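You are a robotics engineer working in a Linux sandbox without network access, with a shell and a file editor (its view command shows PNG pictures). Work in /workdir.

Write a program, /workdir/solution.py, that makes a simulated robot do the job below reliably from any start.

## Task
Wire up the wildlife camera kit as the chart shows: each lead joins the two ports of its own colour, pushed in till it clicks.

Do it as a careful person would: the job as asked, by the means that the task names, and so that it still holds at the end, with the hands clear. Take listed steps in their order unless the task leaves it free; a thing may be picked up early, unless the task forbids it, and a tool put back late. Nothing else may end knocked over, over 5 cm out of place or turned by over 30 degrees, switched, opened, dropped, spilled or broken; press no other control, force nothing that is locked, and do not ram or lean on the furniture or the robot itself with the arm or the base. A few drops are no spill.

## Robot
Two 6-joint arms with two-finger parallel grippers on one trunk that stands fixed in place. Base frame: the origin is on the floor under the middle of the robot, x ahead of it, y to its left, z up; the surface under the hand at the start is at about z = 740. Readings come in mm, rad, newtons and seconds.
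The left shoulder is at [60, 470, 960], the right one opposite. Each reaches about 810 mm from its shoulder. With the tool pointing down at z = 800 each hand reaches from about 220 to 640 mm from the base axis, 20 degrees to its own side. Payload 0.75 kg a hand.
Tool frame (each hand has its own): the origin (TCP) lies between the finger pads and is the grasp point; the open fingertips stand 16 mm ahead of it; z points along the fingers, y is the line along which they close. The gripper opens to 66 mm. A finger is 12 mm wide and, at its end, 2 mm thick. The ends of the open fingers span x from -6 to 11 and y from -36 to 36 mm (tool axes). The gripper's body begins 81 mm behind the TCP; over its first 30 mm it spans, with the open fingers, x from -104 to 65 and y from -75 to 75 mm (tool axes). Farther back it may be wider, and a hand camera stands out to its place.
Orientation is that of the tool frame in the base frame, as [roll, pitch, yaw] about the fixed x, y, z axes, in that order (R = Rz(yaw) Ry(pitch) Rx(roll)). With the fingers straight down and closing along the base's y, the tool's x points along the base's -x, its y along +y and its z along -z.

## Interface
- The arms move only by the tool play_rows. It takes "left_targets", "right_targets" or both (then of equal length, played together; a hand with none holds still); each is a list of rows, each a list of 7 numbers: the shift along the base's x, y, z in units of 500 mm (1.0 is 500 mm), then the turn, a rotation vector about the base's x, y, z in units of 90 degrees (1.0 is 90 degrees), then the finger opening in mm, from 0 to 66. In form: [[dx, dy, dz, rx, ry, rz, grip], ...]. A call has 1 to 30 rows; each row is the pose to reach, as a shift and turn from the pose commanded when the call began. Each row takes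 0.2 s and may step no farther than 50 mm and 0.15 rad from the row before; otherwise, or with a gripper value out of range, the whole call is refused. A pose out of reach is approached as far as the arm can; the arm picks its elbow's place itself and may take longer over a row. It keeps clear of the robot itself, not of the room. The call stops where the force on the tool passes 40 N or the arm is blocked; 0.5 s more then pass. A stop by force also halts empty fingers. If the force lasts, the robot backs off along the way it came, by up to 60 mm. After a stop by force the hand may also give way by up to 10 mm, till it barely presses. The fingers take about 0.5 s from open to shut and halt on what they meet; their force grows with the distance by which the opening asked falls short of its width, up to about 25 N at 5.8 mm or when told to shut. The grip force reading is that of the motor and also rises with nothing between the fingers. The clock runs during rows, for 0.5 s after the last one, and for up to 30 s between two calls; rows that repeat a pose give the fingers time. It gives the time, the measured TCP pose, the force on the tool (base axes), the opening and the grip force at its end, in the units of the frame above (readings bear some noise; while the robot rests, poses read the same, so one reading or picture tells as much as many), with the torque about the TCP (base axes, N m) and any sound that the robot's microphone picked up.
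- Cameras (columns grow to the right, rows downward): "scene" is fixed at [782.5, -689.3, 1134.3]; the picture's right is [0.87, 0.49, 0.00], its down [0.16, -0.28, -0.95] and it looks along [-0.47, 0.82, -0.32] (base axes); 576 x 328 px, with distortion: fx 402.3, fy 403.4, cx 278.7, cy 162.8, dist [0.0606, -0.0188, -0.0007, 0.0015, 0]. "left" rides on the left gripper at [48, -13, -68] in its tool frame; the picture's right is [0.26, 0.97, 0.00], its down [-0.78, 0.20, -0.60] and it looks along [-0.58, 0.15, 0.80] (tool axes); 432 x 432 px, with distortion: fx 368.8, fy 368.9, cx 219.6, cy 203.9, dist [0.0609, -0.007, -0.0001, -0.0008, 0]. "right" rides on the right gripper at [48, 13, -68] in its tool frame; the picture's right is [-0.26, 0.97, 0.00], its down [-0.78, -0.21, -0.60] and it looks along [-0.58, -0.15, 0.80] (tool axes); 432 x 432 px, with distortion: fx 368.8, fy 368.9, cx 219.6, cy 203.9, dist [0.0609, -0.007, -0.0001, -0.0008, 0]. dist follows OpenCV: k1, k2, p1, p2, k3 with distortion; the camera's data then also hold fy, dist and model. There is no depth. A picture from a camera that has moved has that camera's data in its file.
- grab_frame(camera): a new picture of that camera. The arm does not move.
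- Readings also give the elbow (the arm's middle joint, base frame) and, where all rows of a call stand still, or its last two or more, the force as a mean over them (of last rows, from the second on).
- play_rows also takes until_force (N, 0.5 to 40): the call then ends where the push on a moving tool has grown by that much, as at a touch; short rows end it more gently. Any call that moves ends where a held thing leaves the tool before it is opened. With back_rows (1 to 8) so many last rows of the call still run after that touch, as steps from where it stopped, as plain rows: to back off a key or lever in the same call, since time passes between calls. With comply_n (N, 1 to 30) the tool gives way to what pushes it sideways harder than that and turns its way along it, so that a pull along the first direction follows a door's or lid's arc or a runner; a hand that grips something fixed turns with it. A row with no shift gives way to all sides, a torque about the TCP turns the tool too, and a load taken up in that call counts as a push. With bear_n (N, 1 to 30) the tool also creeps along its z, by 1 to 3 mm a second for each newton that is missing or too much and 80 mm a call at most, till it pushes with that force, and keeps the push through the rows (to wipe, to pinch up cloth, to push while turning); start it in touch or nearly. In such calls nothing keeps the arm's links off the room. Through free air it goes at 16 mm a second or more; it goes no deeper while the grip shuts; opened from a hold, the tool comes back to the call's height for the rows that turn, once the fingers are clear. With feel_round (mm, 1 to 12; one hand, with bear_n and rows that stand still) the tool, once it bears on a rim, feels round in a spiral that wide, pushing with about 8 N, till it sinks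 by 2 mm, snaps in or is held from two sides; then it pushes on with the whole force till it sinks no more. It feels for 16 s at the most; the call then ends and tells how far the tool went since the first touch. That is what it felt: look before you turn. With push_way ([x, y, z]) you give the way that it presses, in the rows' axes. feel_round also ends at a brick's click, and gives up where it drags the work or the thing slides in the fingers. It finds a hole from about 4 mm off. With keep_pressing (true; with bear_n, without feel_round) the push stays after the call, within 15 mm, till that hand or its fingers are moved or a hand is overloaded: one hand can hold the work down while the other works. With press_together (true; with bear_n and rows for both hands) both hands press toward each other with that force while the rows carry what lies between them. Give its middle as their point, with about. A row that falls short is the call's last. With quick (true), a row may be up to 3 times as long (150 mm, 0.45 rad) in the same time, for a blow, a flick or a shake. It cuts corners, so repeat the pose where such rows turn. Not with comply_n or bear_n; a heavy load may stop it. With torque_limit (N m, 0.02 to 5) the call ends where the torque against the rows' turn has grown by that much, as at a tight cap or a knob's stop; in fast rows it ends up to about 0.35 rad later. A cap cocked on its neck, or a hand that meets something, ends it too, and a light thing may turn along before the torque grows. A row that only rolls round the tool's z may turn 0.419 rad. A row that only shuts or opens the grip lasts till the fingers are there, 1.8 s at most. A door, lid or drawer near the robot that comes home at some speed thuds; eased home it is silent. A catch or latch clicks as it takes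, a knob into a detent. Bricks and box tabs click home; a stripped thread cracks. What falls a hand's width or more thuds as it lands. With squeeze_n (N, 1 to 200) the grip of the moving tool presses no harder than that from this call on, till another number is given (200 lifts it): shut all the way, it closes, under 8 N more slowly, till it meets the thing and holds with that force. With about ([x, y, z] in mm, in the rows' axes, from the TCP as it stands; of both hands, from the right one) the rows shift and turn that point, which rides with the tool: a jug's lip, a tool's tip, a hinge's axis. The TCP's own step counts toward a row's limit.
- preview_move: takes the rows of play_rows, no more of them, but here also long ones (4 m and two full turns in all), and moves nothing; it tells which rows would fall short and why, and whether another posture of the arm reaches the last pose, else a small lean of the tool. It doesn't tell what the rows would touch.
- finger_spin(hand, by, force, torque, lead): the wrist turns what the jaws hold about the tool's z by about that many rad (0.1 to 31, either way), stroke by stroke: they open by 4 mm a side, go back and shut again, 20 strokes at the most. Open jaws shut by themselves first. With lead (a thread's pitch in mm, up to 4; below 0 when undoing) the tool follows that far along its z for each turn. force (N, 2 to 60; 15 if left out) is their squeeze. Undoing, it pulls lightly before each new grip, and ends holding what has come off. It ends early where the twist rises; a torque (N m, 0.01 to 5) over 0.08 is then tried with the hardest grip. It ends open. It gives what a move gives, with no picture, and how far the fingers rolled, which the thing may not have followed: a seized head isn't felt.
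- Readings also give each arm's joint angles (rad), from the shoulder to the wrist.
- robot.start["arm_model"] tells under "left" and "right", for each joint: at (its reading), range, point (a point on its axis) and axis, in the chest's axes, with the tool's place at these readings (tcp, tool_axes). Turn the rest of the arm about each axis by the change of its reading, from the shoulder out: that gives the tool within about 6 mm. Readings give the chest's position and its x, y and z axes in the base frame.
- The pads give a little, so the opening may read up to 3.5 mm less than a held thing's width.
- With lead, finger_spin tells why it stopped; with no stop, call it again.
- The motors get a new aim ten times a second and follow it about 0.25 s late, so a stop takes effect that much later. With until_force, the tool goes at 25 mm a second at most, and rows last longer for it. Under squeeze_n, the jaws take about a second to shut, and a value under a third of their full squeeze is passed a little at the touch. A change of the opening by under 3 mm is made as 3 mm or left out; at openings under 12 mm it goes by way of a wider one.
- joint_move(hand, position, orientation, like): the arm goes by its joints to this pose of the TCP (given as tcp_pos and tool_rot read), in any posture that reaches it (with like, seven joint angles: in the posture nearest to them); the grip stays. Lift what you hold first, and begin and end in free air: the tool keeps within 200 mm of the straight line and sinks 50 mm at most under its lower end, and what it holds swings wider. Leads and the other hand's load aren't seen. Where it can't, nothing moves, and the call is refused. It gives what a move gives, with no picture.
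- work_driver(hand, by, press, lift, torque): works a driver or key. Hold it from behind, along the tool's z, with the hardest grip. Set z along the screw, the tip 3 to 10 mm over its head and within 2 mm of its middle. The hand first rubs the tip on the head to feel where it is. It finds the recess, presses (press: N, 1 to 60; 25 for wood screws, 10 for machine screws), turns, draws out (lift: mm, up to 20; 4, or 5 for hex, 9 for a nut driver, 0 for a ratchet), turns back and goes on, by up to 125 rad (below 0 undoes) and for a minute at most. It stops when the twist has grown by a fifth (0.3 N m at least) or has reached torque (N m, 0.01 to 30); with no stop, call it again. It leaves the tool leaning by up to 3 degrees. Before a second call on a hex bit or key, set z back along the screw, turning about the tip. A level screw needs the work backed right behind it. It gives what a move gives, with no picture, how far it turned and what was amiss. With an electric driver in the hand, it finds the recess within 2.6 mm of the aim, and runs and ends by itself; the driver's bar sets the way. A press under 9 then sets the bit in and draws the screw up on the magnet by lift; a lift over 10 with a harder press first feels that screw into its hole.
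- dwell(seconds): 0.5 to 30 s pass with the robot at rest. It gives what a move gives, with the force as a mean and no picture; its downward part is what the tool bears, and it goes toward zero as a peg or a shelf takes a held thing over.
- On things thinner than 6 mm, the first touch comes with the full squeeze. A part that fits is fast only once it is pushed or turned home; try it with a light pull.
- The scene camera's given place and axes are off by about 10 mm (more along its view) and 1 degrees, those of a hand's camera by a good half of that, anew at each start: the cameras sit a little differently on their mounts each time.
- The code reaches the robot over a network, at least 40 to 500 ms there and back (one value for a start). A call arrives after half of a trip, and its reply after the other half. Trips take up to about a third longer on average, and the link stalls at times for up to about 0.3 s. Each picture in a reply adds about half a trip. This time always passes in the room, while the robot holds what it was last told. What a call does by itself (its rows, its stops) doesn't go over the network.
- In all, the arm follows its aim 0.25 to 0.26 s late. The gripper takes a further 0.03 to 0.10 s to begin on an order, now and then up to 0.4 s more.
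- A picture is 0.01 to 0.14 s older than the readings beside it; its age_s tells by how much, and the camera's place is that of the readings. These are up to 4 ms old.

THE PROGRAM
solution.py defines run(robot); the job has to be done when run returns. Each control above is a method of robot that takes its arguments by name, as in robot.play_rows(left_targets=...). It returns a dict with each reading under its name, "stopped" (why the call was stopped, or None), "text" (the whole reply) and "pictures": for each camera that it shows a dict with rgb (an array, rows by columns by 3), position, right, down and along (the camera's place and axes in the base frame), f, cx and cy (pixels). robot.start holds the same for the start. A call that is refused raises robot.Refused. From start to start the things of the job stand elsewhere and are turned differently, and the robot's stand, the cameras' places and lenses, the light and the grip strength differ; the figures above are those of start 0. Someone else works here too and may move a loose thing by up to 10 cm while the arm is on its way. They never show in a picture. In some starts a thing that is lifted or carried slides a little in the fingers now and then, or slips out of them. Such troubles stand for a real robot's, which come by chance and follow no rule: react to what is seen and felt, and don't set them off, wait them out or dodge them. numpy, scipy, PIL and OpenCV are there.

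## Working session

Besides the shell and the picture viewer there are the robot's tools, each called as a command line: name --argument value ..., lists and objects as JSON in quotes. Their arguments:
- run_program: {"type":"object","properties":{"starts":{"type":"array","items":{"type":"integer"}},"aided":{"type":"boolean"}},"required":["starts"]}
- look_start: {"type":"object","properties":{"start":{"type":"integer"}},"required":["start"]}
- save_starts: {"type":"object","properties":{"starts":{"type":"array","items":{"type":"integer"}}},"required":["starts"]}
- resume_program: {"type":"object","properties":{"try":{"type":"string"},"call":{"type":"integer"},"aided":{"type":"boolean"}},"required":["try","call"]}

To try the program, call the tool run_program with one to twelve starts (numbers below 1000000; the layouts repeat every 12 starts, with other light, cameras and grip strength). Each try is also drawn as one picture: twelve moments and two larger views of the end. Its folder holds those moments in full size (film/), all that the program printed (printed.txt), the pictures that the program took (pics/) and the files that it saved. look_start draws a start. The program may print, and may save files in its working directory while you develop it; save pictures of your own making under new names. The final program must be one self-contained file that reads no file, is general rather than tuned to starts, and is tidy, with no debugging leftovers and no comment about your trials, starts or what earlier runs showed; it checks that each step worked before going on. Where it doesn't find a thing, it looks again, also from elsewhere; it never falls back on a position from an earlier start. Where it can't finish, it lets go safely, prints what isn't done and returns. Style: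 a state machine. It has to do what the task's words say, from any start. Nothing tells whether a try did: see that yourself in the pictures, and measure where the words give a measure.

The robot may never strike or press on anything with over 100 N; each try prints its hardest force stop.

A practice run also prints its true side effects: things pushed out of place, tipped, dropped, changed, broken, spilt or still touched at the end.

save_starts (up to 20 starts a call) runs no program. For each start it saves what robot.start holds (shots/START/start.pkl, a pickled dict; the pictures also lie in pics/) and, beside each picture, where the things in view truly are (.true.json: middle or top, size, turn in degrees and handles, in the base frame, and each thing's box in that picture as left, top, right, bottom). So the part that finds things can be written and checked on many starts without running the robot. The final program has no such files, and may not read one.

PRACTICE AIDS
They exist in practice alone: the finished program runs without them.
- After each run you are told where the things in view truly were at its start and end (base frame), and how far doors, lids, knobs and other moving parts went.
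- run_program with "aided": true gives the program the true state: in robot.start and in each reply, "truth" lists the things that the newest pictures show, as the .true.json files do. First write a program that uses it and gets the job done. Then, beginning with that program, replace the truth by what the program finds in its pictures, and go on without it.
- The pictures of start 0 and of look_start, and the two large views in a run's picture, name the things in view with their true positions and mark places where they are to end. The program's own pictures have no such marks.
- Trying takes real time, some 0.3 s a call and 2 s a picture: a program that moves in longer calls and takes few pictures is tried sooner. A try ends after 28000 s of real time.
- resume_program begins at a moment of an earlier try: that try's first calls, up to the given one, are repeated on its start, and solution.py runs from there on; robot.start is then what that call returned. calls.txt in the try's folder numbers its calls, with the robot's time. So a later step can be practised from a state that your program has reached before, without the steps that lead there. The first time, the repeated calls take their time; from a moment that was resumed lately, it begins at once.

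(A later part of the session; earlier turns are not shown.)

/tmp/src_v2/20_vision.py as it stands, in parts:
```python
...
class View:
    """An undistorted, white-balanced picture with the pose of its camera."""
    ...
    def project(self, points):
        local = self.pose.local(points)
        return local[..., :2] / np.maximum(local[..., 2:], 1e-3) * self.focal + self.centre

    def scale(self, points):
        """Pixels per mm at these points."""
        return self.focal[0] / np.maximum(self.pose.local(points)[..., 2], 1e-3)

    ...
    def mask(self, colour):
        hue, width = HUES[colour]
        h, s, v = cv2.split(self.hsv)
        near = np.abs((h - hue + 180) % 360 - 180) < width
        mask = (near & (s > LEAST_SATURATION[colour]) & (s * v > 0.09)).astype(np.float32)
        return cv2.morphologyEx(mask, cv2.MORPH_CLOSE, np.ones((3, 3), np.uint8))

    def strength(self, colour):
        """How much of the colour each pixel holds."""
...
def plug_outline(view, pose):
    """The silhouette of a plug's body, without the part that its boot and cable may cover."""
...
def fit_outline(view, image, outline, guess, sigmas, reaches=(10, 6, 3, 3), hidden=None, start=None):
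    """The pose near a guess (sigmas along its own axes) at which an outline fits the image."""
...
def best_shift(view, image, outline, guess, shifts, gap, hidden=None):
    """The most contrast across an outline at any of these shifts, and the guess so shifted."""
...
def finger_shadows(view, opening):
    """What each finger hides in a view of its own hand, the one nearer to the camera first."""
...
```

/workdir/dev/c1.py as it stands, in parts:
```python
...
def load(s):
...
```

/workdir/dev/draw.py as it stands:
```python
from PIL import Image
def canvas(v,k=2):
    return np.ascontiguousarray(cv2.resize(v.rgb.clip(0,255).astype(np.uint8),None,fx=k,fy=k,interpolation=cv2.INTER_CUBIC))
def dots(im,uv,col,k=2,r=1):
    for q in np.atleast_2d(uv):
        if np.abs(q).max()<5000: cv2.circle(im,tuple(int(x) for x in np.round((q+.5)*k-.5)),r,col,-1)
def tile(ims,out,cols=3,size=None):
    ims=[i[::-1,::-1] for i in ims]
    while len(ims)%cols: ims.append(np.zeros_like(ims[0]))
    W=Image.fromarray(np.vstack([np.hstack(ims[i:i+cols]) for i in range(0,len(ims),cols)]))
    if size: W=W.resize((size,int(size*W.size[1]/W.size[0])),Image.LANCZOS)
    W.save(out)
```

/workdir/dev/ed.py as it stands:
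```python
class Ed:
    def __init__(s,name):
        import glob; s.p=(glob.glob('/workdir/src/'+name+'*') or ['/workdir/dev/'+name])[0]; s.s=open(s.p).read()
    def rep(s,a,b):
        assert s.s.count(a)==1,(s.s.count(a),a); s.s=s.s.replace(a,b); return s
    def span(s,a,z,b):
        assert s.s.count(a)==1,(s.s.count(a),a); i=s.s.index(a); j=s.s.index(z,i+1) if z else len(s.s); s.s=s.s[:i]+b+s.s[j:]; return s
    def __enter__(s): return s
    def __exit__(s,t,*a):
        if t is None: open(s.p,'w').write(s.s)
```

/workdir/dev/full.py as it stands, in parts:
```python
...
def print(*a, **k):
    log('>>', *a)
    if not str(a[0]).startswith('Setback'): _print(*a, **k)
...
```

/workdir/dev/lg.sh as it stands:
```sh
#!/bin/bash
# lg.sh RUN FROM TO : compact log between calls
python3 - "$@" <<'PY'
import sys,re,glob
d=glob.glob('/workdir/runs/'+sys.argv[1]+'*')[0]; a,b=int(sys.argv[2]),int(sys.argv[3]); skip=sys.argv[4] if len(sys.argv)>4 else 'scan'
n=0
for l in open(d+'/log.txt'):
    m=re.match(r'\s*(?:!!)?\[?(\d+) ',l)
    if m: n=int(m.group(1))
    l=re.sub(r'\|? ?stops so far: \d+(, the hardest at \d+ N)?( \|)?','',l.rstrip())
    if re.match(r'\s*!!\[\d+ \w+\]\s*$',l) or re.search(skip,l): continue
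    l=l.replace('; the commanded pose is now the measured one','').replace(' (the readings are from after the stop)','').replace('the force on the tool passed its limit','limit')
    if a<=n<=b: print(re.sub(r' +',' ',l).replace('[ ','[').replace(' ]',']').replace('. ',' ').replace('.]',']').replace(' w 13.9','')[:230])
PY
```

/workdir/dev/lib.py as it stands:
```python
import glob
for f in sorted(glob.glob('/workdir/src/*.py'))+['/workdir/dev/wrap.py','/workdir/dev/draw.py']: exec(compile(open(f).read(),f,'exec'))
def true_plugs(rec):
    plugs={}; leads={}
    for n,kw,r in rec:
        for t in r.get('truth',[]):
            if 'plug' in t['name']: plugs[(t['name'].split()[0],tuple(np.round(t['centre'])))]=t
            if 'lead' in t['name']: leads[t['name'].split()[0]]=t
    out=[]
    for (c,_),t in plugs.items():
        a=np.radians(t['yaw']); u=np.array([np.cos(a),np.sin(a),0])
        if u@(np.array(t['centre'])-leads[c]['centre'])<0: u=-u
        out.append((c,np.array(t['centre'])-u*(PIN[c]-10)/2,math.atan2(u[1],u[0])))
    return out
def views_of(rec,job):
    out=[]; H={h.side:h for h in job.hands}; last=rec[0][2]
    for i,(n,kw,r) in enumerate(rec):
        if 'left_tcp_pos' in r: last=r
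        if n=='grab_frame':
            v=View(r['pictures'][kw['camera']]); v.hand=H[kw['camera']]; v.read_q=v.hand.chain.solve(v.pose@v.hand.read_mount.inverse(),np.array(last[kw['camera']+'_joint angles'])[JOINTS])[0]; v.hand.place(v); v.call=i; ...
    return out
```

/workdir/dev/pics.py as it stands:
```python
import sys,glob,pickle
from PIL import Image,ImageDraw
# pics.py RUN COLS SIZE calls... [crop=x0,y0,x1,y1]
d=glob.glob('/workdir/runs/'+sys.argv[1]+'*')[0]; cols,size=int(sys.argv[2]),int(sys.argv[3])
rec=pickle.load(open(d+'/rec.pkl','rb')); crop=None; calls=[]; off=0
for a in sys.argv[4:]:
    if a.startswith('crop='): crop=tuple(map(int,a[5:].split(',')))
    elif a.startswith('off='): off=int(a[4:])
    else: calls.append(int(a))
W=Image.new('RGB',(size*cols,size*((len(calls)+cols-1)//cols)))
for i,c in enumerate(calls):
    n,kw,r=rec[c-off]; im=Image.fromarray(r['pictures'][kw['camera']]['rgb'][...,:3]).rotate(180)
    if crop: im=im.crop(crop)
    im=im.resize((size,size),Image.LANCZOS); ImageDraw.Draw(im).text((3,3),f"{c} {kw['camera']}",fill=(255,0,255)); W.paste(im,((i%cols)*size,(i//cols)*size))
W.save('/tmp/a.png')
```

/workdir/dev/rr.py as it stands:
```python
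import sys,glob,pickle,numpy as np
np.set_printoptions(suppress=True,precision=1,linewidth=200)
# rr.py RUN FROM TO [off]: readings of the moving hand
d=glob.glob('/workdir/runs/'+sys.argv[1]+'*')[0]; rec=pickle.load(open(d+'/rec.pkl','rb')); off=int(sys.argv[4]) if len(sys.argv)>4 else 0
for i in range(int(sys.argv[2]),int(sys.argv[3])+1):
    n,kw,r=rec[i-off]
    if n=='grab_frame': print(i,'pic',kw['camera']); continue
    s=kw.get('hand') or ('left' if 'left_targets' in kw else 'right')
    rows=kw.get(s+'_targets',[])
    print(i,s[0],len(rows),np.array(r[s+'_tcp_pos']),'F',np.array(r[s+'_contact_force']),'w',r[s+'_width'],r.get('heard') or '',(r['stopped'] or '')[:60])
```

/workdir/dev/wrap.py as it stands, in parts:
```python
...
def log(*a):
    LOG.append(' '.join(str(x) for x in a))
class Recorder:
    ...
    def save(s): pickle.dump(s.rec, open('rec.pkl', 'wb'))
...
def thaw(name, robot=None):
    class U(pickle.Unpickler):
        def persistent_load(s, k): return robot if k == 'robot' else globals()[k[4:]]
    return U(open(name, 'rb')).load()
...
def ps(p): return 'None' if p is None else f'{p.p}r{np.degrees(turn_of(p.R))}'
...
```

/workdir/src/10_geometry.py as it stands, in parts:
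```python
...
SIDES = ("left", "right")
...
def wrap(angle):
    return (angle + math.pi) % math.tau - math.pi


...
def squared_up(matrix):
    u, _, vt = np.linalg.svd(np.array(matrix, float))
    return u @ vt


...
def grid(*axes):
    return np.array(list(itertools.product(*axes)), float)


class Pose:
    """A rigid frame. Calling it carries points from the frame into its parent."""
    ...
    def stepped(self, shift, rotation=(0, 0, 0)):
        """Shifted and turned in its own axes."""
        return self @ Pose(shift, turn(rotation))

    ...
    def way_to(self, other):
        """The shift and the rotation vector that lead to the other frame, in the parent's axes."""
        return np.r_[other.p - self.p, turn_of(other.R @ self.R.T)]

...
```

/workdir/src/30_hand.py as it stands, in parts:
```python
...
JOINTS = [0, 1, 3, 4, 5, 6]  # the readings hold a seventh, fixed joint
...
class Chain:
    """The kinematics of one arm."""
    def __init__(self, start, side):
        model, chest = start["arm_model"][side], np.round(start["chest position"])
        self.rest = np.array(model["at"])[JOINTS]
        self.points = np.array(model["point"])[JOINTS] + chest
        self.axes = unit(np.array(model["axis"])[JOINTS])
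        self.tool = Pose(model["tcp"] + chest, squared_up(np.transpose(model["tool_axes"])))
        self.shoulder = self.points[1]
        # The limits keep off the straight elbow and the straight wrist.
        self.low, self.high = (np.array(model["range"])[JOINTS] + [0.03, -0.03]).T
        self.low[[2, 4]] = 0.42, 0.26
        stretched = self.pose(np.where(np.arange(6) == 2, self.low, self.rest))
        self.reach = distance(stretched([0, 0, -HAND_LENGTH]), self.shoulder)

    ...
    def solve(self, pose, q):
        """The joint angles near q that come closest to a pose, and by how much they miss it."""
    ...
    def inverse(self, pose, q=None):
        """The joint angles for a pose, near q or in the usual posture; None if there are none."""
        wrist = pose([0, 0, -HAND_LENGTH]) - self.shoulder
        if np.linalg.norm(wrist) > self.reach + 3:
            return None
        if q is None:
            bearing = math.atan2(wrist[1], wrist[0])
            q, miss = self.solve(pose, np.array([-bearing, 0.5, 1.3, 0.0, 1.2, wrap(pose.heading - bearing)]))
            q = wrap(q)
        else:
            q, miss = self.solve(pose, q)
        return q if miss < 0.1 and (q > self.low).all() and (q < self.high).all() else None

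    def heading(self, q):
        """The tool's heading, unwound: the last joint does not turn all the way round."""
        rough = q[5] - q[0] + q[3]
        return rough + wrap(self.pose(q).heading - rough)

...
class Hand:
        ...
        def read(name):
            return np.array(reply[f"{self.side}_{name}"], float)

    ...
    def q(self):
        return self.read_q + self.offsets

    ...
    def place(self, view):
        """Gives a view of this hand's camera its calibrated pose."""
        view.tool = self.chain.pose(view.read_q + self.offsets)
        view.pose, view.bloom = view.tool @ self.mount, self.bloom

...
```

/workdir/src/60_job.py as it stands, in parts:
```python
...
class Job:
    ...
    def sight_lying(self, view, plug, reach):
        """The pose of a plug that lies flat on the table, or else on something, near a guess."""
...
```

```bash
cd /workdir && dev/lg.sh 029_start0 399 404 'scan|tip' | cut -c1-150; dev/lg.sh 029_start0 468 815 'scan|tip|track|choose|examine|leave|hold|cable|sight|entry|carry|enter|push|release' | cut -c1-200 | sed 's/cost.*| plugs/|/'; python3 - <<'EOF'
import pickle
rec=pickle.load(open('/workdir/runs/029_start0/rec.pkl','rb'))
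print([i for i,(n,kw,r) in enumerate(rec) if n=='grab_frame' and (395<i<410 or 595<i<815)])
EOF
```

```text
 plan take_up yellow right [346 -51.2 748.3]h-52 t30 r0 s-0 a-8 -> [401 143.5 775.9] cost 0.0 | plugs ['[346 -51.2 748.3]h-52']
[399 750s] take_up yellow left
 403 track None
 403 track None
>> Setback in take_up: the yellow plug is not where it was seen
[403 765s] recover yellow right
[403 765s] free_hand yellow right
 plan shift blue right [218.1 33.9 747.5]h136 t15 r10 s-0 a-2 -> [281.4 22.6 747.5] h93 | ['[218.1 33.9 747.5]h136', '[439.8 -184.1 748.1]h-43']
[474 871s] shift blue right
 484 grasped [2.2 0 14.5]r[0 -165.1 0] w 14.0 wanted [2.3 -0.8 14]r[-1.9 -164.4 -14.4]
 plan take_up blue right [455.2 -199.6 747.9]h-23 t20 r0 s-0 a-8 -> [577.7 -31.7 776] | ['[455.2 -199.6 747.9]h-23', '[282 23.3 748.1]h93']
[496 949s] take_up blue right
 504 grasped [-3.8 0 15.9]r[0 -159.9 0] w 14.0 wanted [-3.2 0 15.5]r[0 -160 0]
 !![525 play_rows] heard: snap
 plan shift blue left [297.3 7.8 748.3]h145 t15 r0 s-0 a-2 -> [356 -51.3 747.5] h-93 | ['[297.3 7.8 748.3]h145']
[532 1004s] shift blue right
 548 grasped [0.7 0 12.7]r[0 -165 0] w 14.0 wanted [2 0 13.1]r[0 -165 0]
 plan tow blue right [334.3 -118.7 742.5]h-145 t0 r0 s-0 a1 -> [424.7 -81.4 742.5] h-149 | []
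[600 1173s] tow blue left
 616 touched [-1.5 0.7 -0.1] F [-5.4 -6.2 7.9]
 plan tow blue right [350.4 -125.6 742.5]h-150 t0 r0 s-0 a1 -> [424.7 -81.4 742.5] h-145 | []
[664 1321s] tow blue left
 679 touched [-0.2 -1.4 0] F [-5.3 -7.8 8]
 plan tow blue right [349.3 -123.9 742.5]h-130 t0 r-0 s180 a-1 -> [449.6 -106.1 742.5] h-155 | []
[727 1467s] tow blue left
 741 touched [0 -0.1 -0.1] F [-3.1 -4.2 2.9]
[743 1495s] recover blue right
[743 1495s] free_hand blue right
 plan tow blue right [355.9 -127.5 742.5]h-128 t15 r-0 s180 a1 -> [449.6 -106.1 742.5] h-151 | []
[786 1600s] tow blue left
 800 touched [-0.4 0.3 0.1] F [-3.4 -2.6 15.4]
 plan take_up blue right [355.8 -152.8 747.2]h-108 t30 r0 s14 a-8 -> [466 78.7 776.2] | ['[355.8 -152.8 747.2]h-108']
[809 1640s] take_up blue right
[399, 403, 408, 596, 600, 606, 609, 626, 629, 632, 634, 637, 640, 644, 646, 648, 652, 656, 660, 664, 670, 672, 689, 692, 695, 697, 700, 703, 707, 709, 711, 715, 719, 723, 727, 732, 734, 748, 750, 753, 756, 759, 762, 766, 768, 770, 774, 778, 782, 786, 791, 793, 809, 811]
```

```bash
cd /workdir && python3 dev/pics.py 029_start0 4 300 399 403 596 606 626 629 689 809
```

```text
(no output)
```

View /tmp/a.png

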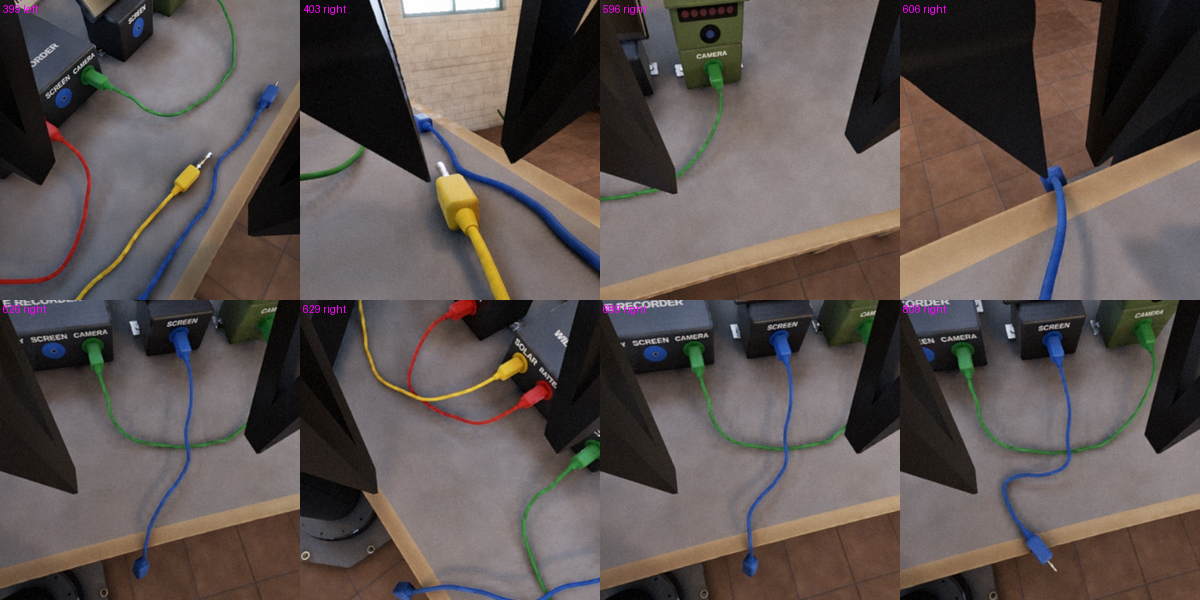

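```bash
cd /workdir && cat > dev/spring.py <<'EOF'
import sys,re,glob,numpy as np
P=r'\[\s*(-?[\d.]+)\s+(-?[\d.]+)\s+(-?[\d.]+)\s*\]\s*h(-?\d+)'
for d in sorted(glob.glob('/workdir/runs/'+sys.argv[1]+'*')):
    pend=None; done={}
    for l in open(d+'/log.txt'):
        if 'Setback' in l: pend=None
        if ' plan ' in l:
            w=l.split(); ps=[np.array(list(map(float,m))) for m in re.findall(P,l.split('| plugs')[1])]
            if pend and pend[0]==w[2] and ps:
                b=min(ps,key=lambda p:np.linalg.norm(p[:2]-pend[3][:2]))
                print(d[-8:],pend[0][0],pend[1],'anch' if len(ps)==1 else 'free',pend[2][[0,1,3]].round(),'->',pend[3][[0,1,3]].round(),'off',(b-pend[3])[:2].round(),'%.0f'%((b[3]-pend[3][3]+180)%360-180),'z%.0f'%b[2])
            pend=None
            if w[1]=='shift': a,g=[np.array(list(map(float,m))) for m in re.findall(P,l.split('| plugs')[0])]; pend=(w[2],w[1],a,g)
            if w[1]=='take_up' and len(ps)==2:
                a=np.array(list(map(float,re.findall(P,l)[0]))); o=max(ps,key=lambda p:np.linalg.norm(p[:2]-a[:2])); pend=(w[2],'other',o,o)
EOF
python3 dev/spring.py 029
cat > dev/v1.py <<'EOF'
exec(open('/workdir/dev/lib.py').read())
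import glob
def opened(run,snap):
    d=glob.glob('/workdir/runs/'+run+'*')[0]; job=thaw(glob.glob(f'{d}/job_{snap}_*.pkl')[-1]); rec=pickle.load(open(d+'/rec.pkl','rb'))
    return job,rec
def view_at(rec,job,i):
    n,kw,r=rec[i]; last=next(rec[k][2] for k in range(i,-1,-1) if 'left_tcp_pos' in rec[k][2]); h={h.side:h for h in job.hands}[kw['camera']]
    v=View(r['pictures'][kw['camera']]); v.hand=h; h.width=last[h.side+'_width']; v.read_q=h.chain.solve(v.pose@h.read_mount.inverse(),np.array(last[h.side+'_joint angles'])[JOINTS])[0]; h.place(v); return v
def drawn(v,poses,name='/tmp/a.png',S=2,img=None):
    im=cv2.resize(np.clip(v.rgb if img is None else np.dstack([img]*3),0,255).astype(np.uint8),None,fx=S,fy=S)
    for pose,col in zip(poses,((255,0,255),(0,255,255),(255,255,255))):
        if pose is None: continue
        for p in v.project(pose(plug_outline(v,pose)[0])): cv2.circle(im,tuple((p*S+S/2-.5).round().astype(int)),1,col,-1)
    im=im[::-1,::-1]
    if name: cv2.imwrite(name,im[...,::-1])
    return im
EOF
cat > /tmp/t.py <<'EOF'
exec(open('/workdir/dev/v1.py').read())
job,rec=opened('029_start0',399); v=view_at(rec,job,403); plug=job.plan.handle
steps=np.linspace(-21,21,15); shifts=grid(steps,steps,[0]); hidden=sum(finger_shadows(v,v.hand.width)); sc=v.scale(plug.p)
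c,st=max((best_shift(v,v.mask('yellow'),plug_outline,plug.stepped([0,0,0],r),shifts,1.5*sc,hidden) for r in grid([0],[0],steps[::2]/50)),key=lambda p:p[0])
fit=fit_outline(v,v.strength('yellow'),plug_outline,plug,(8,8,4,.2,.2,.2),(2.5*sc,1.5*sc,3,3),hidden,st)
print(c,ps(plug.inverse()@st),fit and (fit.share,ps(plug.inverse()@fit.pose)))
a=drawn(v,[plug,st,fit and fit.pose],None); b=drawn(v,[],None,img=v.mask('yellow')*100+v.strength('yellow'))
cv2.imwrite('/tmp/a.png',np.hstack([a[380:800,300:680],b[380:800,300:680]])[...,::-1])
EOF
python3 /tmp/t.py
```

```text
9_start0 g shift free [ 641. -144.  -45.] -> [ 612. -191.  -21.] off [ 10. -13.] -18 z748
9_start0 g other anch [327.  99.  72.] -> [327.  99.  72.] off [ 26. -56.] 63 z747
9_start0 g shift anch [354.  43. 135.] -> [507. -48.  97.] off [-2. 10.] -26 z748
9_start0 r other anch [403. -39.  -3.] -> [403. -39.  -3.] off [-8.  8.] -22 z748
9_start0 y other anch [ 480. -221.  -54.] -> [ 480. -221.  -54.] off [-134.  170.] 2 z748
9_start0 y shift anch [344. -51. -52.] -> [375. -32. -46.] off [ 0. -0.] -1 z748
9_start0 b shift free [218.  34. 136.] -> [281.  23.  93.] off [1. 1.] 0 z748
9_start0 b other anch [282.  23.  93.] -> [282.  23.  93.] off [ 15. -16.] 52 z748
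9_start2 y shift free [421. -27. -55.] -> [471. -65. -57.] off [4. 4.] 6 z748
9_start2 y other anch [255. 283. 119.] -> [255. 283. 119.] off [-3. 25.] -4 z748
9_start2 g other anch [205. 226. 133.] -> [205. 226. 133.] off [119. -91.] 21 z747
9_start2 r shift free [247. 152. 179.] -> [283. 241.  97.] off [0. 4.] 10 z748
9_start2 r other anch [473.  18. -32.] -> [473.  18. -32.] off [-41.  32.] 178 z748
9_start2 b shift free [255.  80. 134.] -> [280.  90.  94.] off [-0.  1.] 4 z748
9_start2 b other anch [ 466. -132.  -33.] -> [ 466. -132.  -33.] off [ 2. -7.] -24 z748
9_start3 y shift free [593. 177.  53.] -> [623. 327.  60.] off [6. 4.] 5 z748
9_start3 y other anch [629. 331.  65.] -> [629. 331.  65.] off [-27. -23.] -25 z748
9_start3 g shift free [533.  57.  44.] -> [553. 102.  11.] off [1. 3.] 8 z749
9_start3 g shift free [ 283. -183. -128.] -> [ 250.  -91. -142.] off [ 0. -6.] 12 z748
9_start3 g other anch [ 250.  -97. -130.] -> [ 250.  -97. -130.] off [-10.  17.] 2 z748
9_start3 g shift anch [ 258. -146.  -34.] -> [ 283. -173.  -16.] off [11.  3.] -5 z749
9_start3 r shift free [453.  58.  41.] -> [490. 115.  44.] off [-0.  0.] 1 z748
9_start3 b other anch [425. 142.  38.] -> [425. 142.  38.] off [ -31. -189.] 34 z750
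9_start3 b shift anch [384. -49.  78.] -> [348.   9.  61.] off [ 14. -18.] 26 z748
9_start6 r shift free [447. 208.  90.] -> [360. 327. 101.] off [1. 2.] 2 z747
9_start6 r other anch [361. 329. 103.] -> [361. 329. 103.] off [-20. -29.] -22 z748
9_start6 g other anch [404. 242.  89.] -> [404. 242.  89.] off [ -20. -159.] -13 z748
9_start6 y other anch [323. -88. -84.] -> [323. -88. -84.] off [ -7. 105.] -6 z747
9_start6 b other anch [ 266. -219.  -91.] -> [ 266. -219.  -91.] off [ 6. 37.] -19 z748
9_start6 b shift anch [ 272. -182. -110.] -> [ 360. -163.  -94.] off [ 4. -1.] 31 z748
0.611904 [-3.   0.2  0. ]r[-0.   0.  -3.4] (np.float64(1.0), '[-3.1 -0.7 -0.8]r[ 0.8  2.6 -0. ]')
```

View /tmp/a.png

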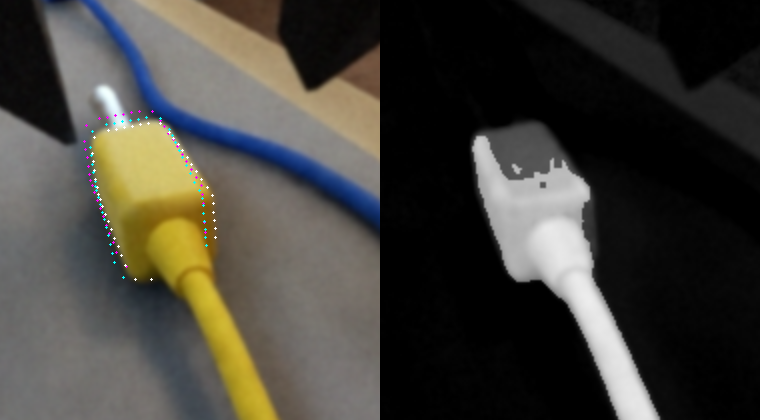

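```bash
cd /workdir && cat > /tmp/t.py <<'EOF'
exec(open('/workdir/dev/v1.py').read())
job,rec=opened('029_start0',399); v=view_at(rec,job,403); plug=job.plan.handle
print(job.sight_lying(v,plug,21), job.colour, rec[403][2].keys())
import itertools
for run in ('029_start0','029_start3'):
    job,rec=opened(run,'*'); H={h.side:h for h in job.hands}; out=[]
    for i,(n,kw,r) in enumerate(rec):
        if n=='grab_frame':
            h=H[kw['camera']]; p=r['pictures'][h.side]; last=next(rec[k][2] for k in range(i-1,-1,-1) if 'left_tcp_pos' in rec[k][2])
            tool=Pose(p['position'],squared_up(np.column_stack([p[k] for k in ('right','down','along')])))@h.read_mount.inverse()
            w=Pose(last[h.side+'_tcp_pos'],Rotation.from_euler('xyz',last[h.side+'_tool_rot']).as_matrix()).way_to(tool)
            out.append((np.linalg.norm(w[:3]),np.degrees(np.linalg.norm(w[3:])),i))
    o=np.array(out); print(np.percentile(o[:,:2],[50,80,95],axis=0).round(2).tolist(), o[np.argsort(-o[:,0])[:6]].round(1).tolist())
EOF
python3 /tmp/t.py
```

```text
<__main__.Pose object at 0x7f086825a390> yellow dict_keys(['stopped', 'text', 'taken', 'truth', 'pictures'])
[[1.12, 0.1], [1.69, 0.13], [2.43, 0.17]] [[2.9, 0.1, 672.0], [2.8, 0.1, 606.0], [2.6, 0.1, 670.0], [2.6, 0.2, 609.0], [2.5, 0.1, 753.0], [2.5, 0.1, 483.0]]
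[[0.51, 0.1], [0.85, 0.13], [1.35, 0.18]] [[1.8, 0.1, 537.0], [1.6, 0.1, 591.0], [1.6, 0.1, 535.0], [1.5, 0.2, 543.0], [1.5, 0.2, 270.0], [1.5, 0.2, 540.0]]
```

```bash
cd /workdir && python3 - <<'EOF'
import sys; sys.path.insert(0,'dev')
from ed import Ed
with Ed('v1.py') as e:
    e.rep("v.read_q=h.chain.solve(v.pose@h.read_mount.inverse(),","v.read_q=h.chain.solve(Pose(last[h.side+'_tcp_pos'],Rotation.from_euler('xyz',last[h.side+'_tool_rot']).as_matrix()),")
EOF
for r in "029_start2 232 262" "029_start2 416 434" "029_start3 301 313" "029_start3 574 586" "029_start3 673 684"; do dev/lg.sh $r 'scan|choose|examine|recover|free_hand|plan|s\] ' | cut -c1-130; done; python3 dev/pics.py 029_start2 5 256 236 238 259 430 432; cp /tmp/a.png /tmp/b.png;  python3 - <<'EOF'
import pickle
for r,a in (('2',((232,240),(253,262),(416,434))),('3',((301,313),(574,586),(673,684)))):
    rec=pickle.load(open(f'/workdir/runs/029_start{r}/rec.pkl','rb'))
    print([i for i,(n,kw,r) in enumerate(rec) if n=='grab_frame' and any(x<=i<=y for x,y in a)])
EOF
```

```text
 234 track [5.8 4.8 16.7]r[1.3 -0 -1.4] sh 0.64 n 28 rms 0.72
 234 track [2 3.8 2.9]r[28.5 -2.6 0.5] sh 0.93 n 41 rms 0.28
 236 track [3.6 1.8 10.6]r[0.6 -0.1 -0.5] sh 0.58 n 28 rms 0.54
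 236 track [-0 -0.2 -0.6]r[1.2 1.3 -0.9] sh 0.94 n 44 rms 0.32
 239 track [3.6 2.3 8.3]r[0.3 -0.1 -0.2] sh 0.56 n 29 rms 0.47
 239 track [-0.2 0.6 -0.2]r[-3 0.4 0] sh 0.94 n 49 rms 0.27
>> Setback in shift: the green plug is not squarely in the fingers
 255 track [1.3 0.5 1.1]r[-0 0 -3.1] sh 0.59 n 23 rms 0.29
 255 track [1.6 2.2 2.2]r[33.2 1.6 -3.9] sh 0.95 n 39 rms 0.26
 258 track [2.1 2.2 13]r[0.8 -0 -0.1] sh 0.67 n 30 rms 0.38
 258 track [-0.1 0.3 -0.4]r[-0.5 -3.4 2.7] sh 0.91 n 42 rms 0.25
 261 track [2.2 2.3 10.3]r[0.6 0.1 0.1] sh 0.63 n 31 rms 0.41
 261 track [0.3 -0 -1]r[-2.9 1.4 -0.5] sh 0.91 n 43 rms 0.22
>> Setback in shift: the green plug is not squarely in the fingers
 419 track [-6.8 1.1 -1.8]r[-0.4 0.1 -0.7] sh 0.72 n 29 rms 0.33
 419 track [-6.6 1.1 -2.2]r[-2.4 0.3 -0.8] sh 0.71 n 29 rms 0.20
 424 track [0.4 0.6 -0.2]r[-0.3 0.1 -0.8] sh 0.73 n 32 rms 0.22
 424 track [0.4 0.6 -0.3]r[-0.5 1.3 -0.7] sh 0.73 n 32 rms 0.20
 427 track [-4.9 -2 0]r[-0.1 -0.1 0.9] sh 0.73 n 32 rms 0.21
 427 track [-4.7 -1.9 -0.3]r[-0.1 -1.6 0.6] sh 0.73 n 32 rms 0.20
 430 track [-1.6 -0.7 0.5]r[-0.2 -0 0.2] sh 0.73 n 32 rms 0.22
 430 track [-1.5 -0.7 0.3]r[-0.5 -1.3 0] sh 0.73 n 32 rms 0.21
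 433 track [-2.2 -1.3 -0.2]r[-0.1 -0 -0.5] sh 0.78 n 35 rms 0.33
 433 track [-2 -1.2 -0.4]r[-0.1 -0.4 -0.6] sh 0.78 n 35 rms 0.30
>> Setback in shift: the fingers did not get round the red plug
 303 track [-5.6 2.8 4.4]r[0.2 0.1 0.3] sh 0.73 n 32 rms 0.53
 303 track [-0.8 2.9 -0.2]r[5.4 1.6 0.7] sh 0.81 n 35 rms 0.24
 305 track [-0.1 2.1 -2.3]r[-0.1 0.1 0.3] sh 0.78 n 36 rms 0.24
 305 track [-0.5 1.8 -2]r[-10.9 1.1 -0.1] sh 0.79 n 37 rms 0.23
 308 track [2.1 -2.5 6.9]r[0.1 -0.2 -17.5] sh 0.75 n 38 rms 0.41
 308 track [0.2 -2 5.3]r[-1.3 -17 -17.2] sh 0.88 n 43 rms 0.34
 310 track [10.3 -0.6 1.3]r[0.1 -0 -5.3] sh 0.68 n 27 rms 0.36
 310 track [2.9 0.2 -2.4]r[0.7 -12.3 -4.6] sh 0.69 n 33 rms 0.41
 312 track [4.4 -0.3 -5.3]r[0.3 0.3 -5.5] sh 0.94 n 46 rms 0.30
>> Setback in take_up: the fingers did not get round the green plug
 576 track [-2.7 2.6 -0.2]r[0.7 0.2 1.2] sh 0.95 n 42 rms 0.39
 578 track [0.4 -0.1 -1.1]r[0.7 0.4 0.1] sh 0.96 n 43 rms 0.45
 581 track [0.6 1.8 -0.6]r[0.7 0.4 2.1] sh 0.90 n 43 rms 0.42
 581 track [3.1 1.6 -1.9]r[3.6 1.5 2] sh 0.98 n 47 rms 0.26
 583 track [-4.8 0.6 3.1]r[0.3 0.1 2.5] sh 0.83 n 30 rms 0.45
 583 track [-0.8 0.2 0.5]r[1.5 -0 2.2] sh 0.94 n 33 rms 0.24
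 585 track [-3.7 0.4 2.3]r[0.6 0.3 -0.2] sh 0.82 n 40 rms 0.48
 585 track [-0.1 0 0]r[-0.1 -0.4 0.2] sh 0.96 n 44 rms 0.26
>> Setback in take_up: the fingers did not get round the blue plug
 675 track [-0.1 0.8 -1.4]r[0.3 -0.1 0.2] sh 0.80 n 32 rms 0.39
 675 track [-1 0.1 0.5]r[4.7 -1.9 -0.4] sh 0.82 n 33 rms 0.18
 680 track [-0.9 0.1 1]r[0.6 -0.1 0.1] sh 0.64 n 29 rms 0.47
 680 track [-1 0.1 1.1]r[3 -2.2 0.1] sh 0.63 n 27 rms 0.25
 683 track None
 683 track None
>> Setback in shift: the green plug is not where it was seen
[232, 234, 236, 239, 253, 255, 258, 261, 416, 419, 424, 427, 430, 433]
[301, 303, 305, 308, 310, 312, 574, 576, 578, 581, 583, 585, 673, 675, 680, 683]Traceback (most recent call last):
  File "/workdir/dev/pics.py", line 12, in <module>
    n,kw,r=rec[c-off]; im=Image.fromarray(r['pictures'][kw['camera']]['rgb'][...,:3]).rotate(180)
                                                        ~~^^^^^^^^^^
KeyError: 'camera'
```

```bash
cd /workdir && python3 dev/pics.py 029_start2 6 230 232 236 239 416 424 433; cp /tmp/a.png /tmp/b.png; python3 dev/pics.py 029_start3 6 230 301 305 308 574 578 585 673 675 680 683 702 724; python3 -c "
from PIL import Image
a,b=Image.open('/tmp/b.png'),Image.open('/tmp/a.png'); W=Image.new('RGB',(a.width,a.height+b.height)); W.paste(a,(0,0)); W.paste(b,(0,a.height)); W.save('/tmp/a.png')"; python3 dev/rr.py 029_start2 425 433 | cut -c1-100;  python3 dev/rr.py 029_start3 579 585 | cut -c1-100
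```

```text
425 l 2 [439.   49.5 771.5] F [-2.9  7.9 11.8] w 24.9  
426 l 2 [442.5  47.8 770.7] F [-1.8  4.9 15.8] w 24.8  
427 pic left
428 l 2 [442.9  47.5 771. ] F [-6.2 10.3 11.7] w 24.9  
429 l 2 [444.8  46.6 770.6] F [-6.5 10.6 19.8] w 24.6  
430 pic left
431 l 2 [446.8  46.2 770.9] F [-6.5 10.3 11.1] w 24.8  
432 l 2 [447.3  45.9 770.3] F [-1.5  4.5 20.4] w 24.5  
433 pic left
579 r 2 [385.5 -64.9 769. ] F [-4.9 -6.4  4.3] w 25.0  
580 r 2 [387.6 -61.3 768.5] F [-7.4 -9.6 12.3] w 24.6  
581 pic right
582 r 2 [390.1 -57.7 768.7] F [ -7.4 -10.7  13.8] w 24.6  
583 pic right
584 r 2 [389.7 -57.6 768.8] F [-0.2 -0.9  9.6] w 25.0  
585 pic right
```

View /tmp/a.png

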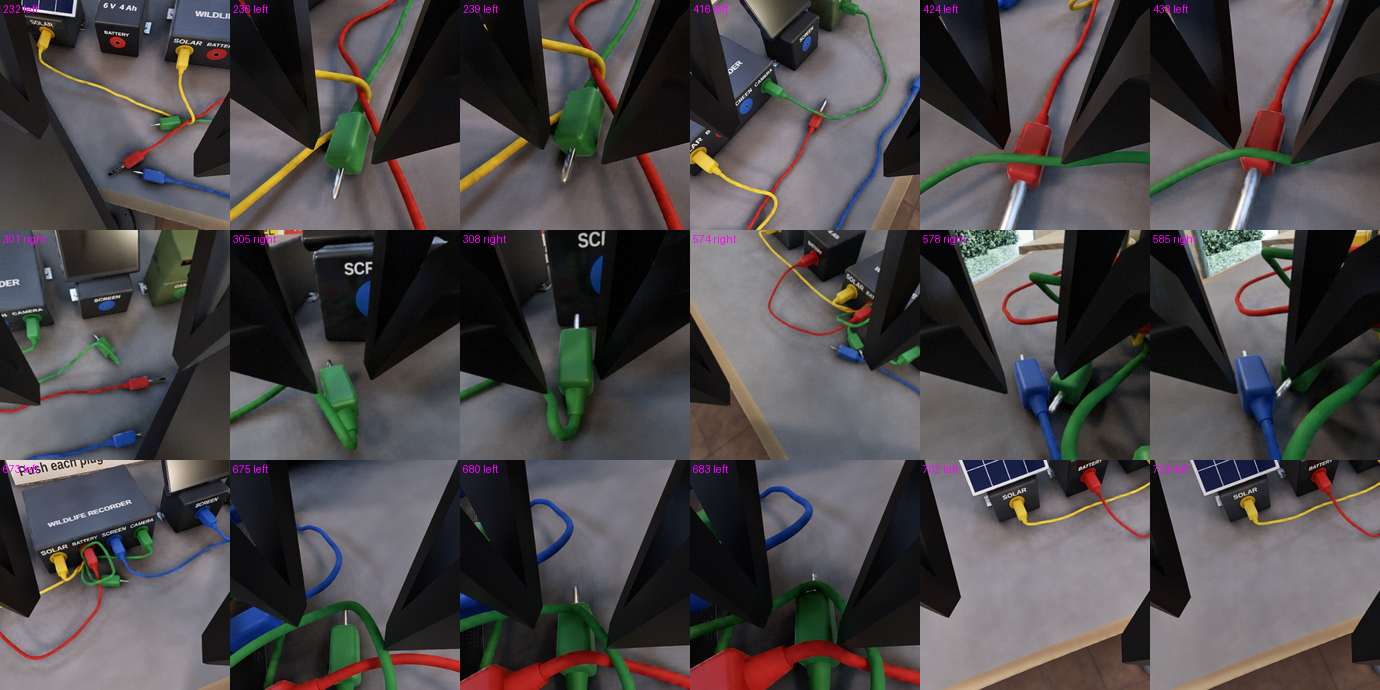

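```bash
cd /workdir && dev/lg.sh 029_start3 262 283 'scan|choose|examine|track' | cut -c1-330;  dev/lg.sh 029_start3 325 341 'scan|choose|examine|track' | cut -c1-330; python3 dev/rr.py 029_start3 268 278 | cut -c1-100; python3 dev/rr.py 029_start3 329 341 | cut -c1-100; python3 - <<'EOF'
import pickle
rec=pickle.load(open('/workdir/runs/029_start3/rec.pkl','rb'))
print([l for l in rec[334][2]['text'].split('\n') if 'reach' in l])
EOF
```

```text
 268 grasped [-0.4 0 16.2]r[0 -160.4 0] w 13.8 wanted [1.5 0 13.8]r[0 -160 0]
[269 424s] carry green right
 270 hold [0.2 -0.2 14.7]r[-0.3 -160.6 0.6] w 13.8
 !![273 play_rows] stopped in row 6 (right hand): limit at 50 N
>> Setback in carry: the right hand was stopped: stopped in row 6 (right hand): limit at 50 N
[273 440s] recover green right
[276 446s] free_hand green right
 plan shift green right [257.5 -145.8 750]h-34 t0 r0 s-0 a-8 -> [282.8 -172.7 747.5] h-16 cost 0.7 | plugs ['[257.5 -145.8 750]h-34']
[283 462s] shift green right
 329 grasped [-2.9 0 17.1]r[0 -160.1 0] w 13.8 wanted [1.5 0 13.8]r[0 -160 0]
[330 513s] carry green right
 331 hold [-1.8 -0.3 17.3]r[0.9 -160.2 -0.1] w 13.8
 333 tip [-8.1 21.7 -6] F [0.4 25.8 0.3] w 14.1
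 !![334 play_rows] right hand out of reach, approached as far as the arm can: row 1 (row 1: the arm would meet the robot's body; short by 4.0 mm and 0.017 rad)
 334 tip [-8.1 20.5 -7] F [1.6 26.5 0.5] w 13.8
 !![335 play_rows] right hand out of reach, approached as far as the arm can: row 1 (row 1: the arm would meet the robot's body; short by 3.0 mm and 0.017 rad)
 335 tip [-8.1 20.3 -7] F [1 25.7 -0.5] w 13.8
 !![336 play_rows] right hand out of reach, approached as far as the arm can: row 1 (row 1: the arm would meet the robot's body; short by 4.0 mm and 0.017 rad)
 336 tip [-8 20 -7] F [0.8 25.2 0.7] w 13.8
 337 hold [-0.8 -0.4 17.6]r[1 -148.3 -0.4] w 13.8
 337 sight True [0.9 1.4 0.4] tip [-10.4 14.1 -12.3]
 entry [-45 0] 3.8
[337 524s] carry green right
 338 hold [-0.7 -0.4 17.5]r[1.2 -148.2 -0.7] w 13.8
>> Setback in carry: held like this, the green plug cannot reach its port
[338 524s] recover green right
 !![340 play_rows] stopped in row 17 (right hand): limit at 48 N
>> Setback in recover: the right hand was stopped: stopped in row 17 (right hand): limit at 48 N
[340 536s] free_hand green right
268 r 3 [240.7 -79.8 765.7] F [2.6 6.7 7.5] w 13.8  
269 r 3 [247.3 -71.9 794.2] F [-0.5 -0.5 -4.7] w 13.8  
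270 pic right
271 r 30 [ 286.7 -103.8  816.4] F [-5.4 -7.6  1.4] w 13.8  
272 r 30 [ 279.3 -141.4  818. ] F [ 9.5 12.9 -4. ] w 13.8  
273 r 8 [ 266.8 -203.7  808.5] F [ 4.3  2.5 -0.9] w 13.8  stopped in row 6 (right hand): the force o
274 r 16 [ 275.4 -177.8  795.8] F [2.4 2.8 1.5] w 13.8  
275 r 2 [ 275.7 -178.2  773.1] F [1.9 2.1 2.6] w 13.8  
276 r 2 [ 276.5 -177.4  765.6] F [0.5 2.3 3.5] w 13.8  
277 r 2 [ 274. -178.  765.] F [ 0.6  0.7 -0.9] w 13.8  
278 r 3 [ 275.3 -176.5  766. ] F [ 1.4 -0.6 -1. ] w 24.0  
329 r 3 [ 303.9 -192.6  765.9] F [ 2.8  4.6 -0.3] w 13.8  
330 r 3 [ 295.6 -184.8  793.3] F [ 0.1 -0.8 -5.7] w 13.8  
331 pic right
332 r 24 [ 228.7 -255.6  790.4] F [16.3 18.3 -2.7] w 14.1  
333 r 2 [ 226.2 -258.5  787.9] F [18.4 18.1  0.3] w 14.1  
334 r 2 [ 225.4 -259.3  786.8] F [19.7 17.8  0.5] w 13.8  
335 r 2 [ 225.2 -259.5  786.8] F [18.7 17.6 -0.5] w 13.8  
336 r 2 [ 225.1 -259.7  786.8] F [18.3 17.4  0.7] w 13.8  
337 pic right
338 pic right
339 r 30 [ 294.3 -117.5  816.5] F [ 7.7 10.9 -3.3] w 13.8  
340 r 19 [ 326.4 -150.3  807.1] F [ 9.   6.3 -1.3] w 13.8  stopped in row 17 (right hand): the force
341 r 2 [ 327.9 -160.1  795.8] F [16.3 12.4 -7.7] w 13.8  
["right hand out of reach, approached as far as the arm can: row 1 (row 1: the arm would meet the robot's body; short by 4.0 mm and 0.017 rad)"]
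```

```bash
cd /workdir && python3 - <<'EOF'
import pickle,numpy as np,glob
rec=pickle.load(open('runs/029_start3/rec.pkl','rb'))
for i in (268,269,271,272,273,274,339,340): print(i,np.round(rec[i][2]['right_joint angles'],2))
# any long wrist travel while holding
for d in sorted(glob.glob('runs/029*')):
    rec=pickle.load(open(d+'/rec.pkl','rb')); prev=None; tot=0; out=[]
    for i,(n,kw,r) in enumerate(rec):
        if n!='play_rows': continue
        s='left' if 'left_targets' in kw else 'right'; q=r[s+'_joint angles']; h=q[6]-q[0]+q[4]
        if r[s+'_width']<16:
            if prev is None: first=i; tot=0
            else: tot+=abs(h-prev)
            prev=h
        elif prev is not None:
            if tot>2.6: out.append((first,round(tot,1)))
            prev=None
    print(d,out)
EOF
```

```text
268 [ 1.1   0.81  0.    1.38  0.08  1.34 -2.97]
269 [ 1.09  0.78  0.    1.32  0.08  1.42 -2.97]
271 [ 1.04  0.94  0.    1.03 -0.06  1.84 -0.25]
272 [ 1.05  0.95  0.    1.1  -0.14  1.95  1.69]
273 [ 1.02  0.72  0.    1.56 -0.18  1.61  1.66]
274 [ 1.1   0.47  0.    1.91 -0.35  0.99  2.21]
339 [ 0.96  0.94  0.    1.05  0.04  1.85 -1.11]
340 [ 0.83  0.76  0.    1.34  0.1   1.52 -2.73]
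runs/029_start0 []
runs/029_start2 []
runs/029_start3 [(268, 4.9), (329, 4.2), (541, 4.2)]
runs/029_start6 []
```

```bash
cd /workdir && cat > /tmp/t.py <<'EOF'
exec(open('/workdir/dev/lib.py').read())
rec=pickle.load(open('/workdir/runs/029_start3/rec.pkl','rb')); rng=np.random.default_rng(0)
for side in SIDES:
    c=Chain(rec[0][2],side); n=bad=0; t=time.time(); worst=0
    if len(sys.argv)>1: print(c.axes.round(1).tolist(), c.low.round(2).tolist(), c.high.round(2).tolist())
    while n<600:
        q=rng.uniform(np.maximum(c.low,[-1.7,-2,0,-1.5,0,-4]),np.minimum(c.high,[1.7,2,3,1.5,3,4])); p=c.pose(q)
        if p.R[2,2]>-0.65 or not 750<p.p[2]<1000 or p.p[0]<190: continue
        n+=1; s=c.inverse(p); bad+= s is None or abs(s-q).max()>0.05
        worst=max(worst,abs(c.heading(q)-(q[5]-q[0]+q[3])*getattr(c,'mirror',1)))
    print(side,bad,n,'worst %.2f'%worst,'%.1fs'%(time.time()-t))
EOF
python3 /tmp/t.py v; python3 - <<'EOF'
import sys; sys.path.insert(0,'dev')
from ed import Ed
with Ed('30') as e:
    e.rep("        self.shoulder = self.points[1]\n","        self.shoulder = self.points[1]\n        self.mirror = -np.sign(self.axes[0, 2])  # the arms' joints turn opposite ways\n")
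    e.rep("q, miss = self.solve(pose, np.array([-bearing, 0.5, 1.3, 0.0, 1.2, wrap(pose.heading - bearing)]))","first, last = self.mirror * np.array([-bearing, wrap(pose.heading - bearing)])\n            q, miss = self.solve(pose, np.array([first, 0.5, 1.3, 0.0, 1.2, last]))")
    e.rep("rough = q[5] - q[0] + q[3]","rough = self.mirror * (q[5] - q[0] + q[3])")
EOF
python3 /tmp/t.py
```

```text
[[0.0, 0.0, -1.0], [0.8, 0.6, 0.0], [0.8, 0.6, 0.0], [-0.6, 0.8, 0.1], [0.8, 0.6, -0.0], [0.0, -0.0, 1.0]] [-3.02, -1.79, 0.42, -3.02, 0.26, -3.02] [3.02, 1.19, 3.08, 3.02, 2.17, 3.02]
left 0 600 worst 1.24 3.1s
[[0.0, 0.0, 1.0], [-0.8, 0.6, 0.0], [-0.8, 0.6, 0.0], [0.6, 0.8, -0.0], [-0.8, 0.6, 0.0], [-0.0, -0.0, -1.0]] [-3.02, -1.79, 0.42, -3.02, 0.26, -3.02] [3.02, 1.19, 3.08, 3.02, 2.17, 3.02]
right 22 600 worst 3.14 4.3s
left 0 600 worst 1.24 2.2s
right 1 600 worst 1.12 2.0s
```

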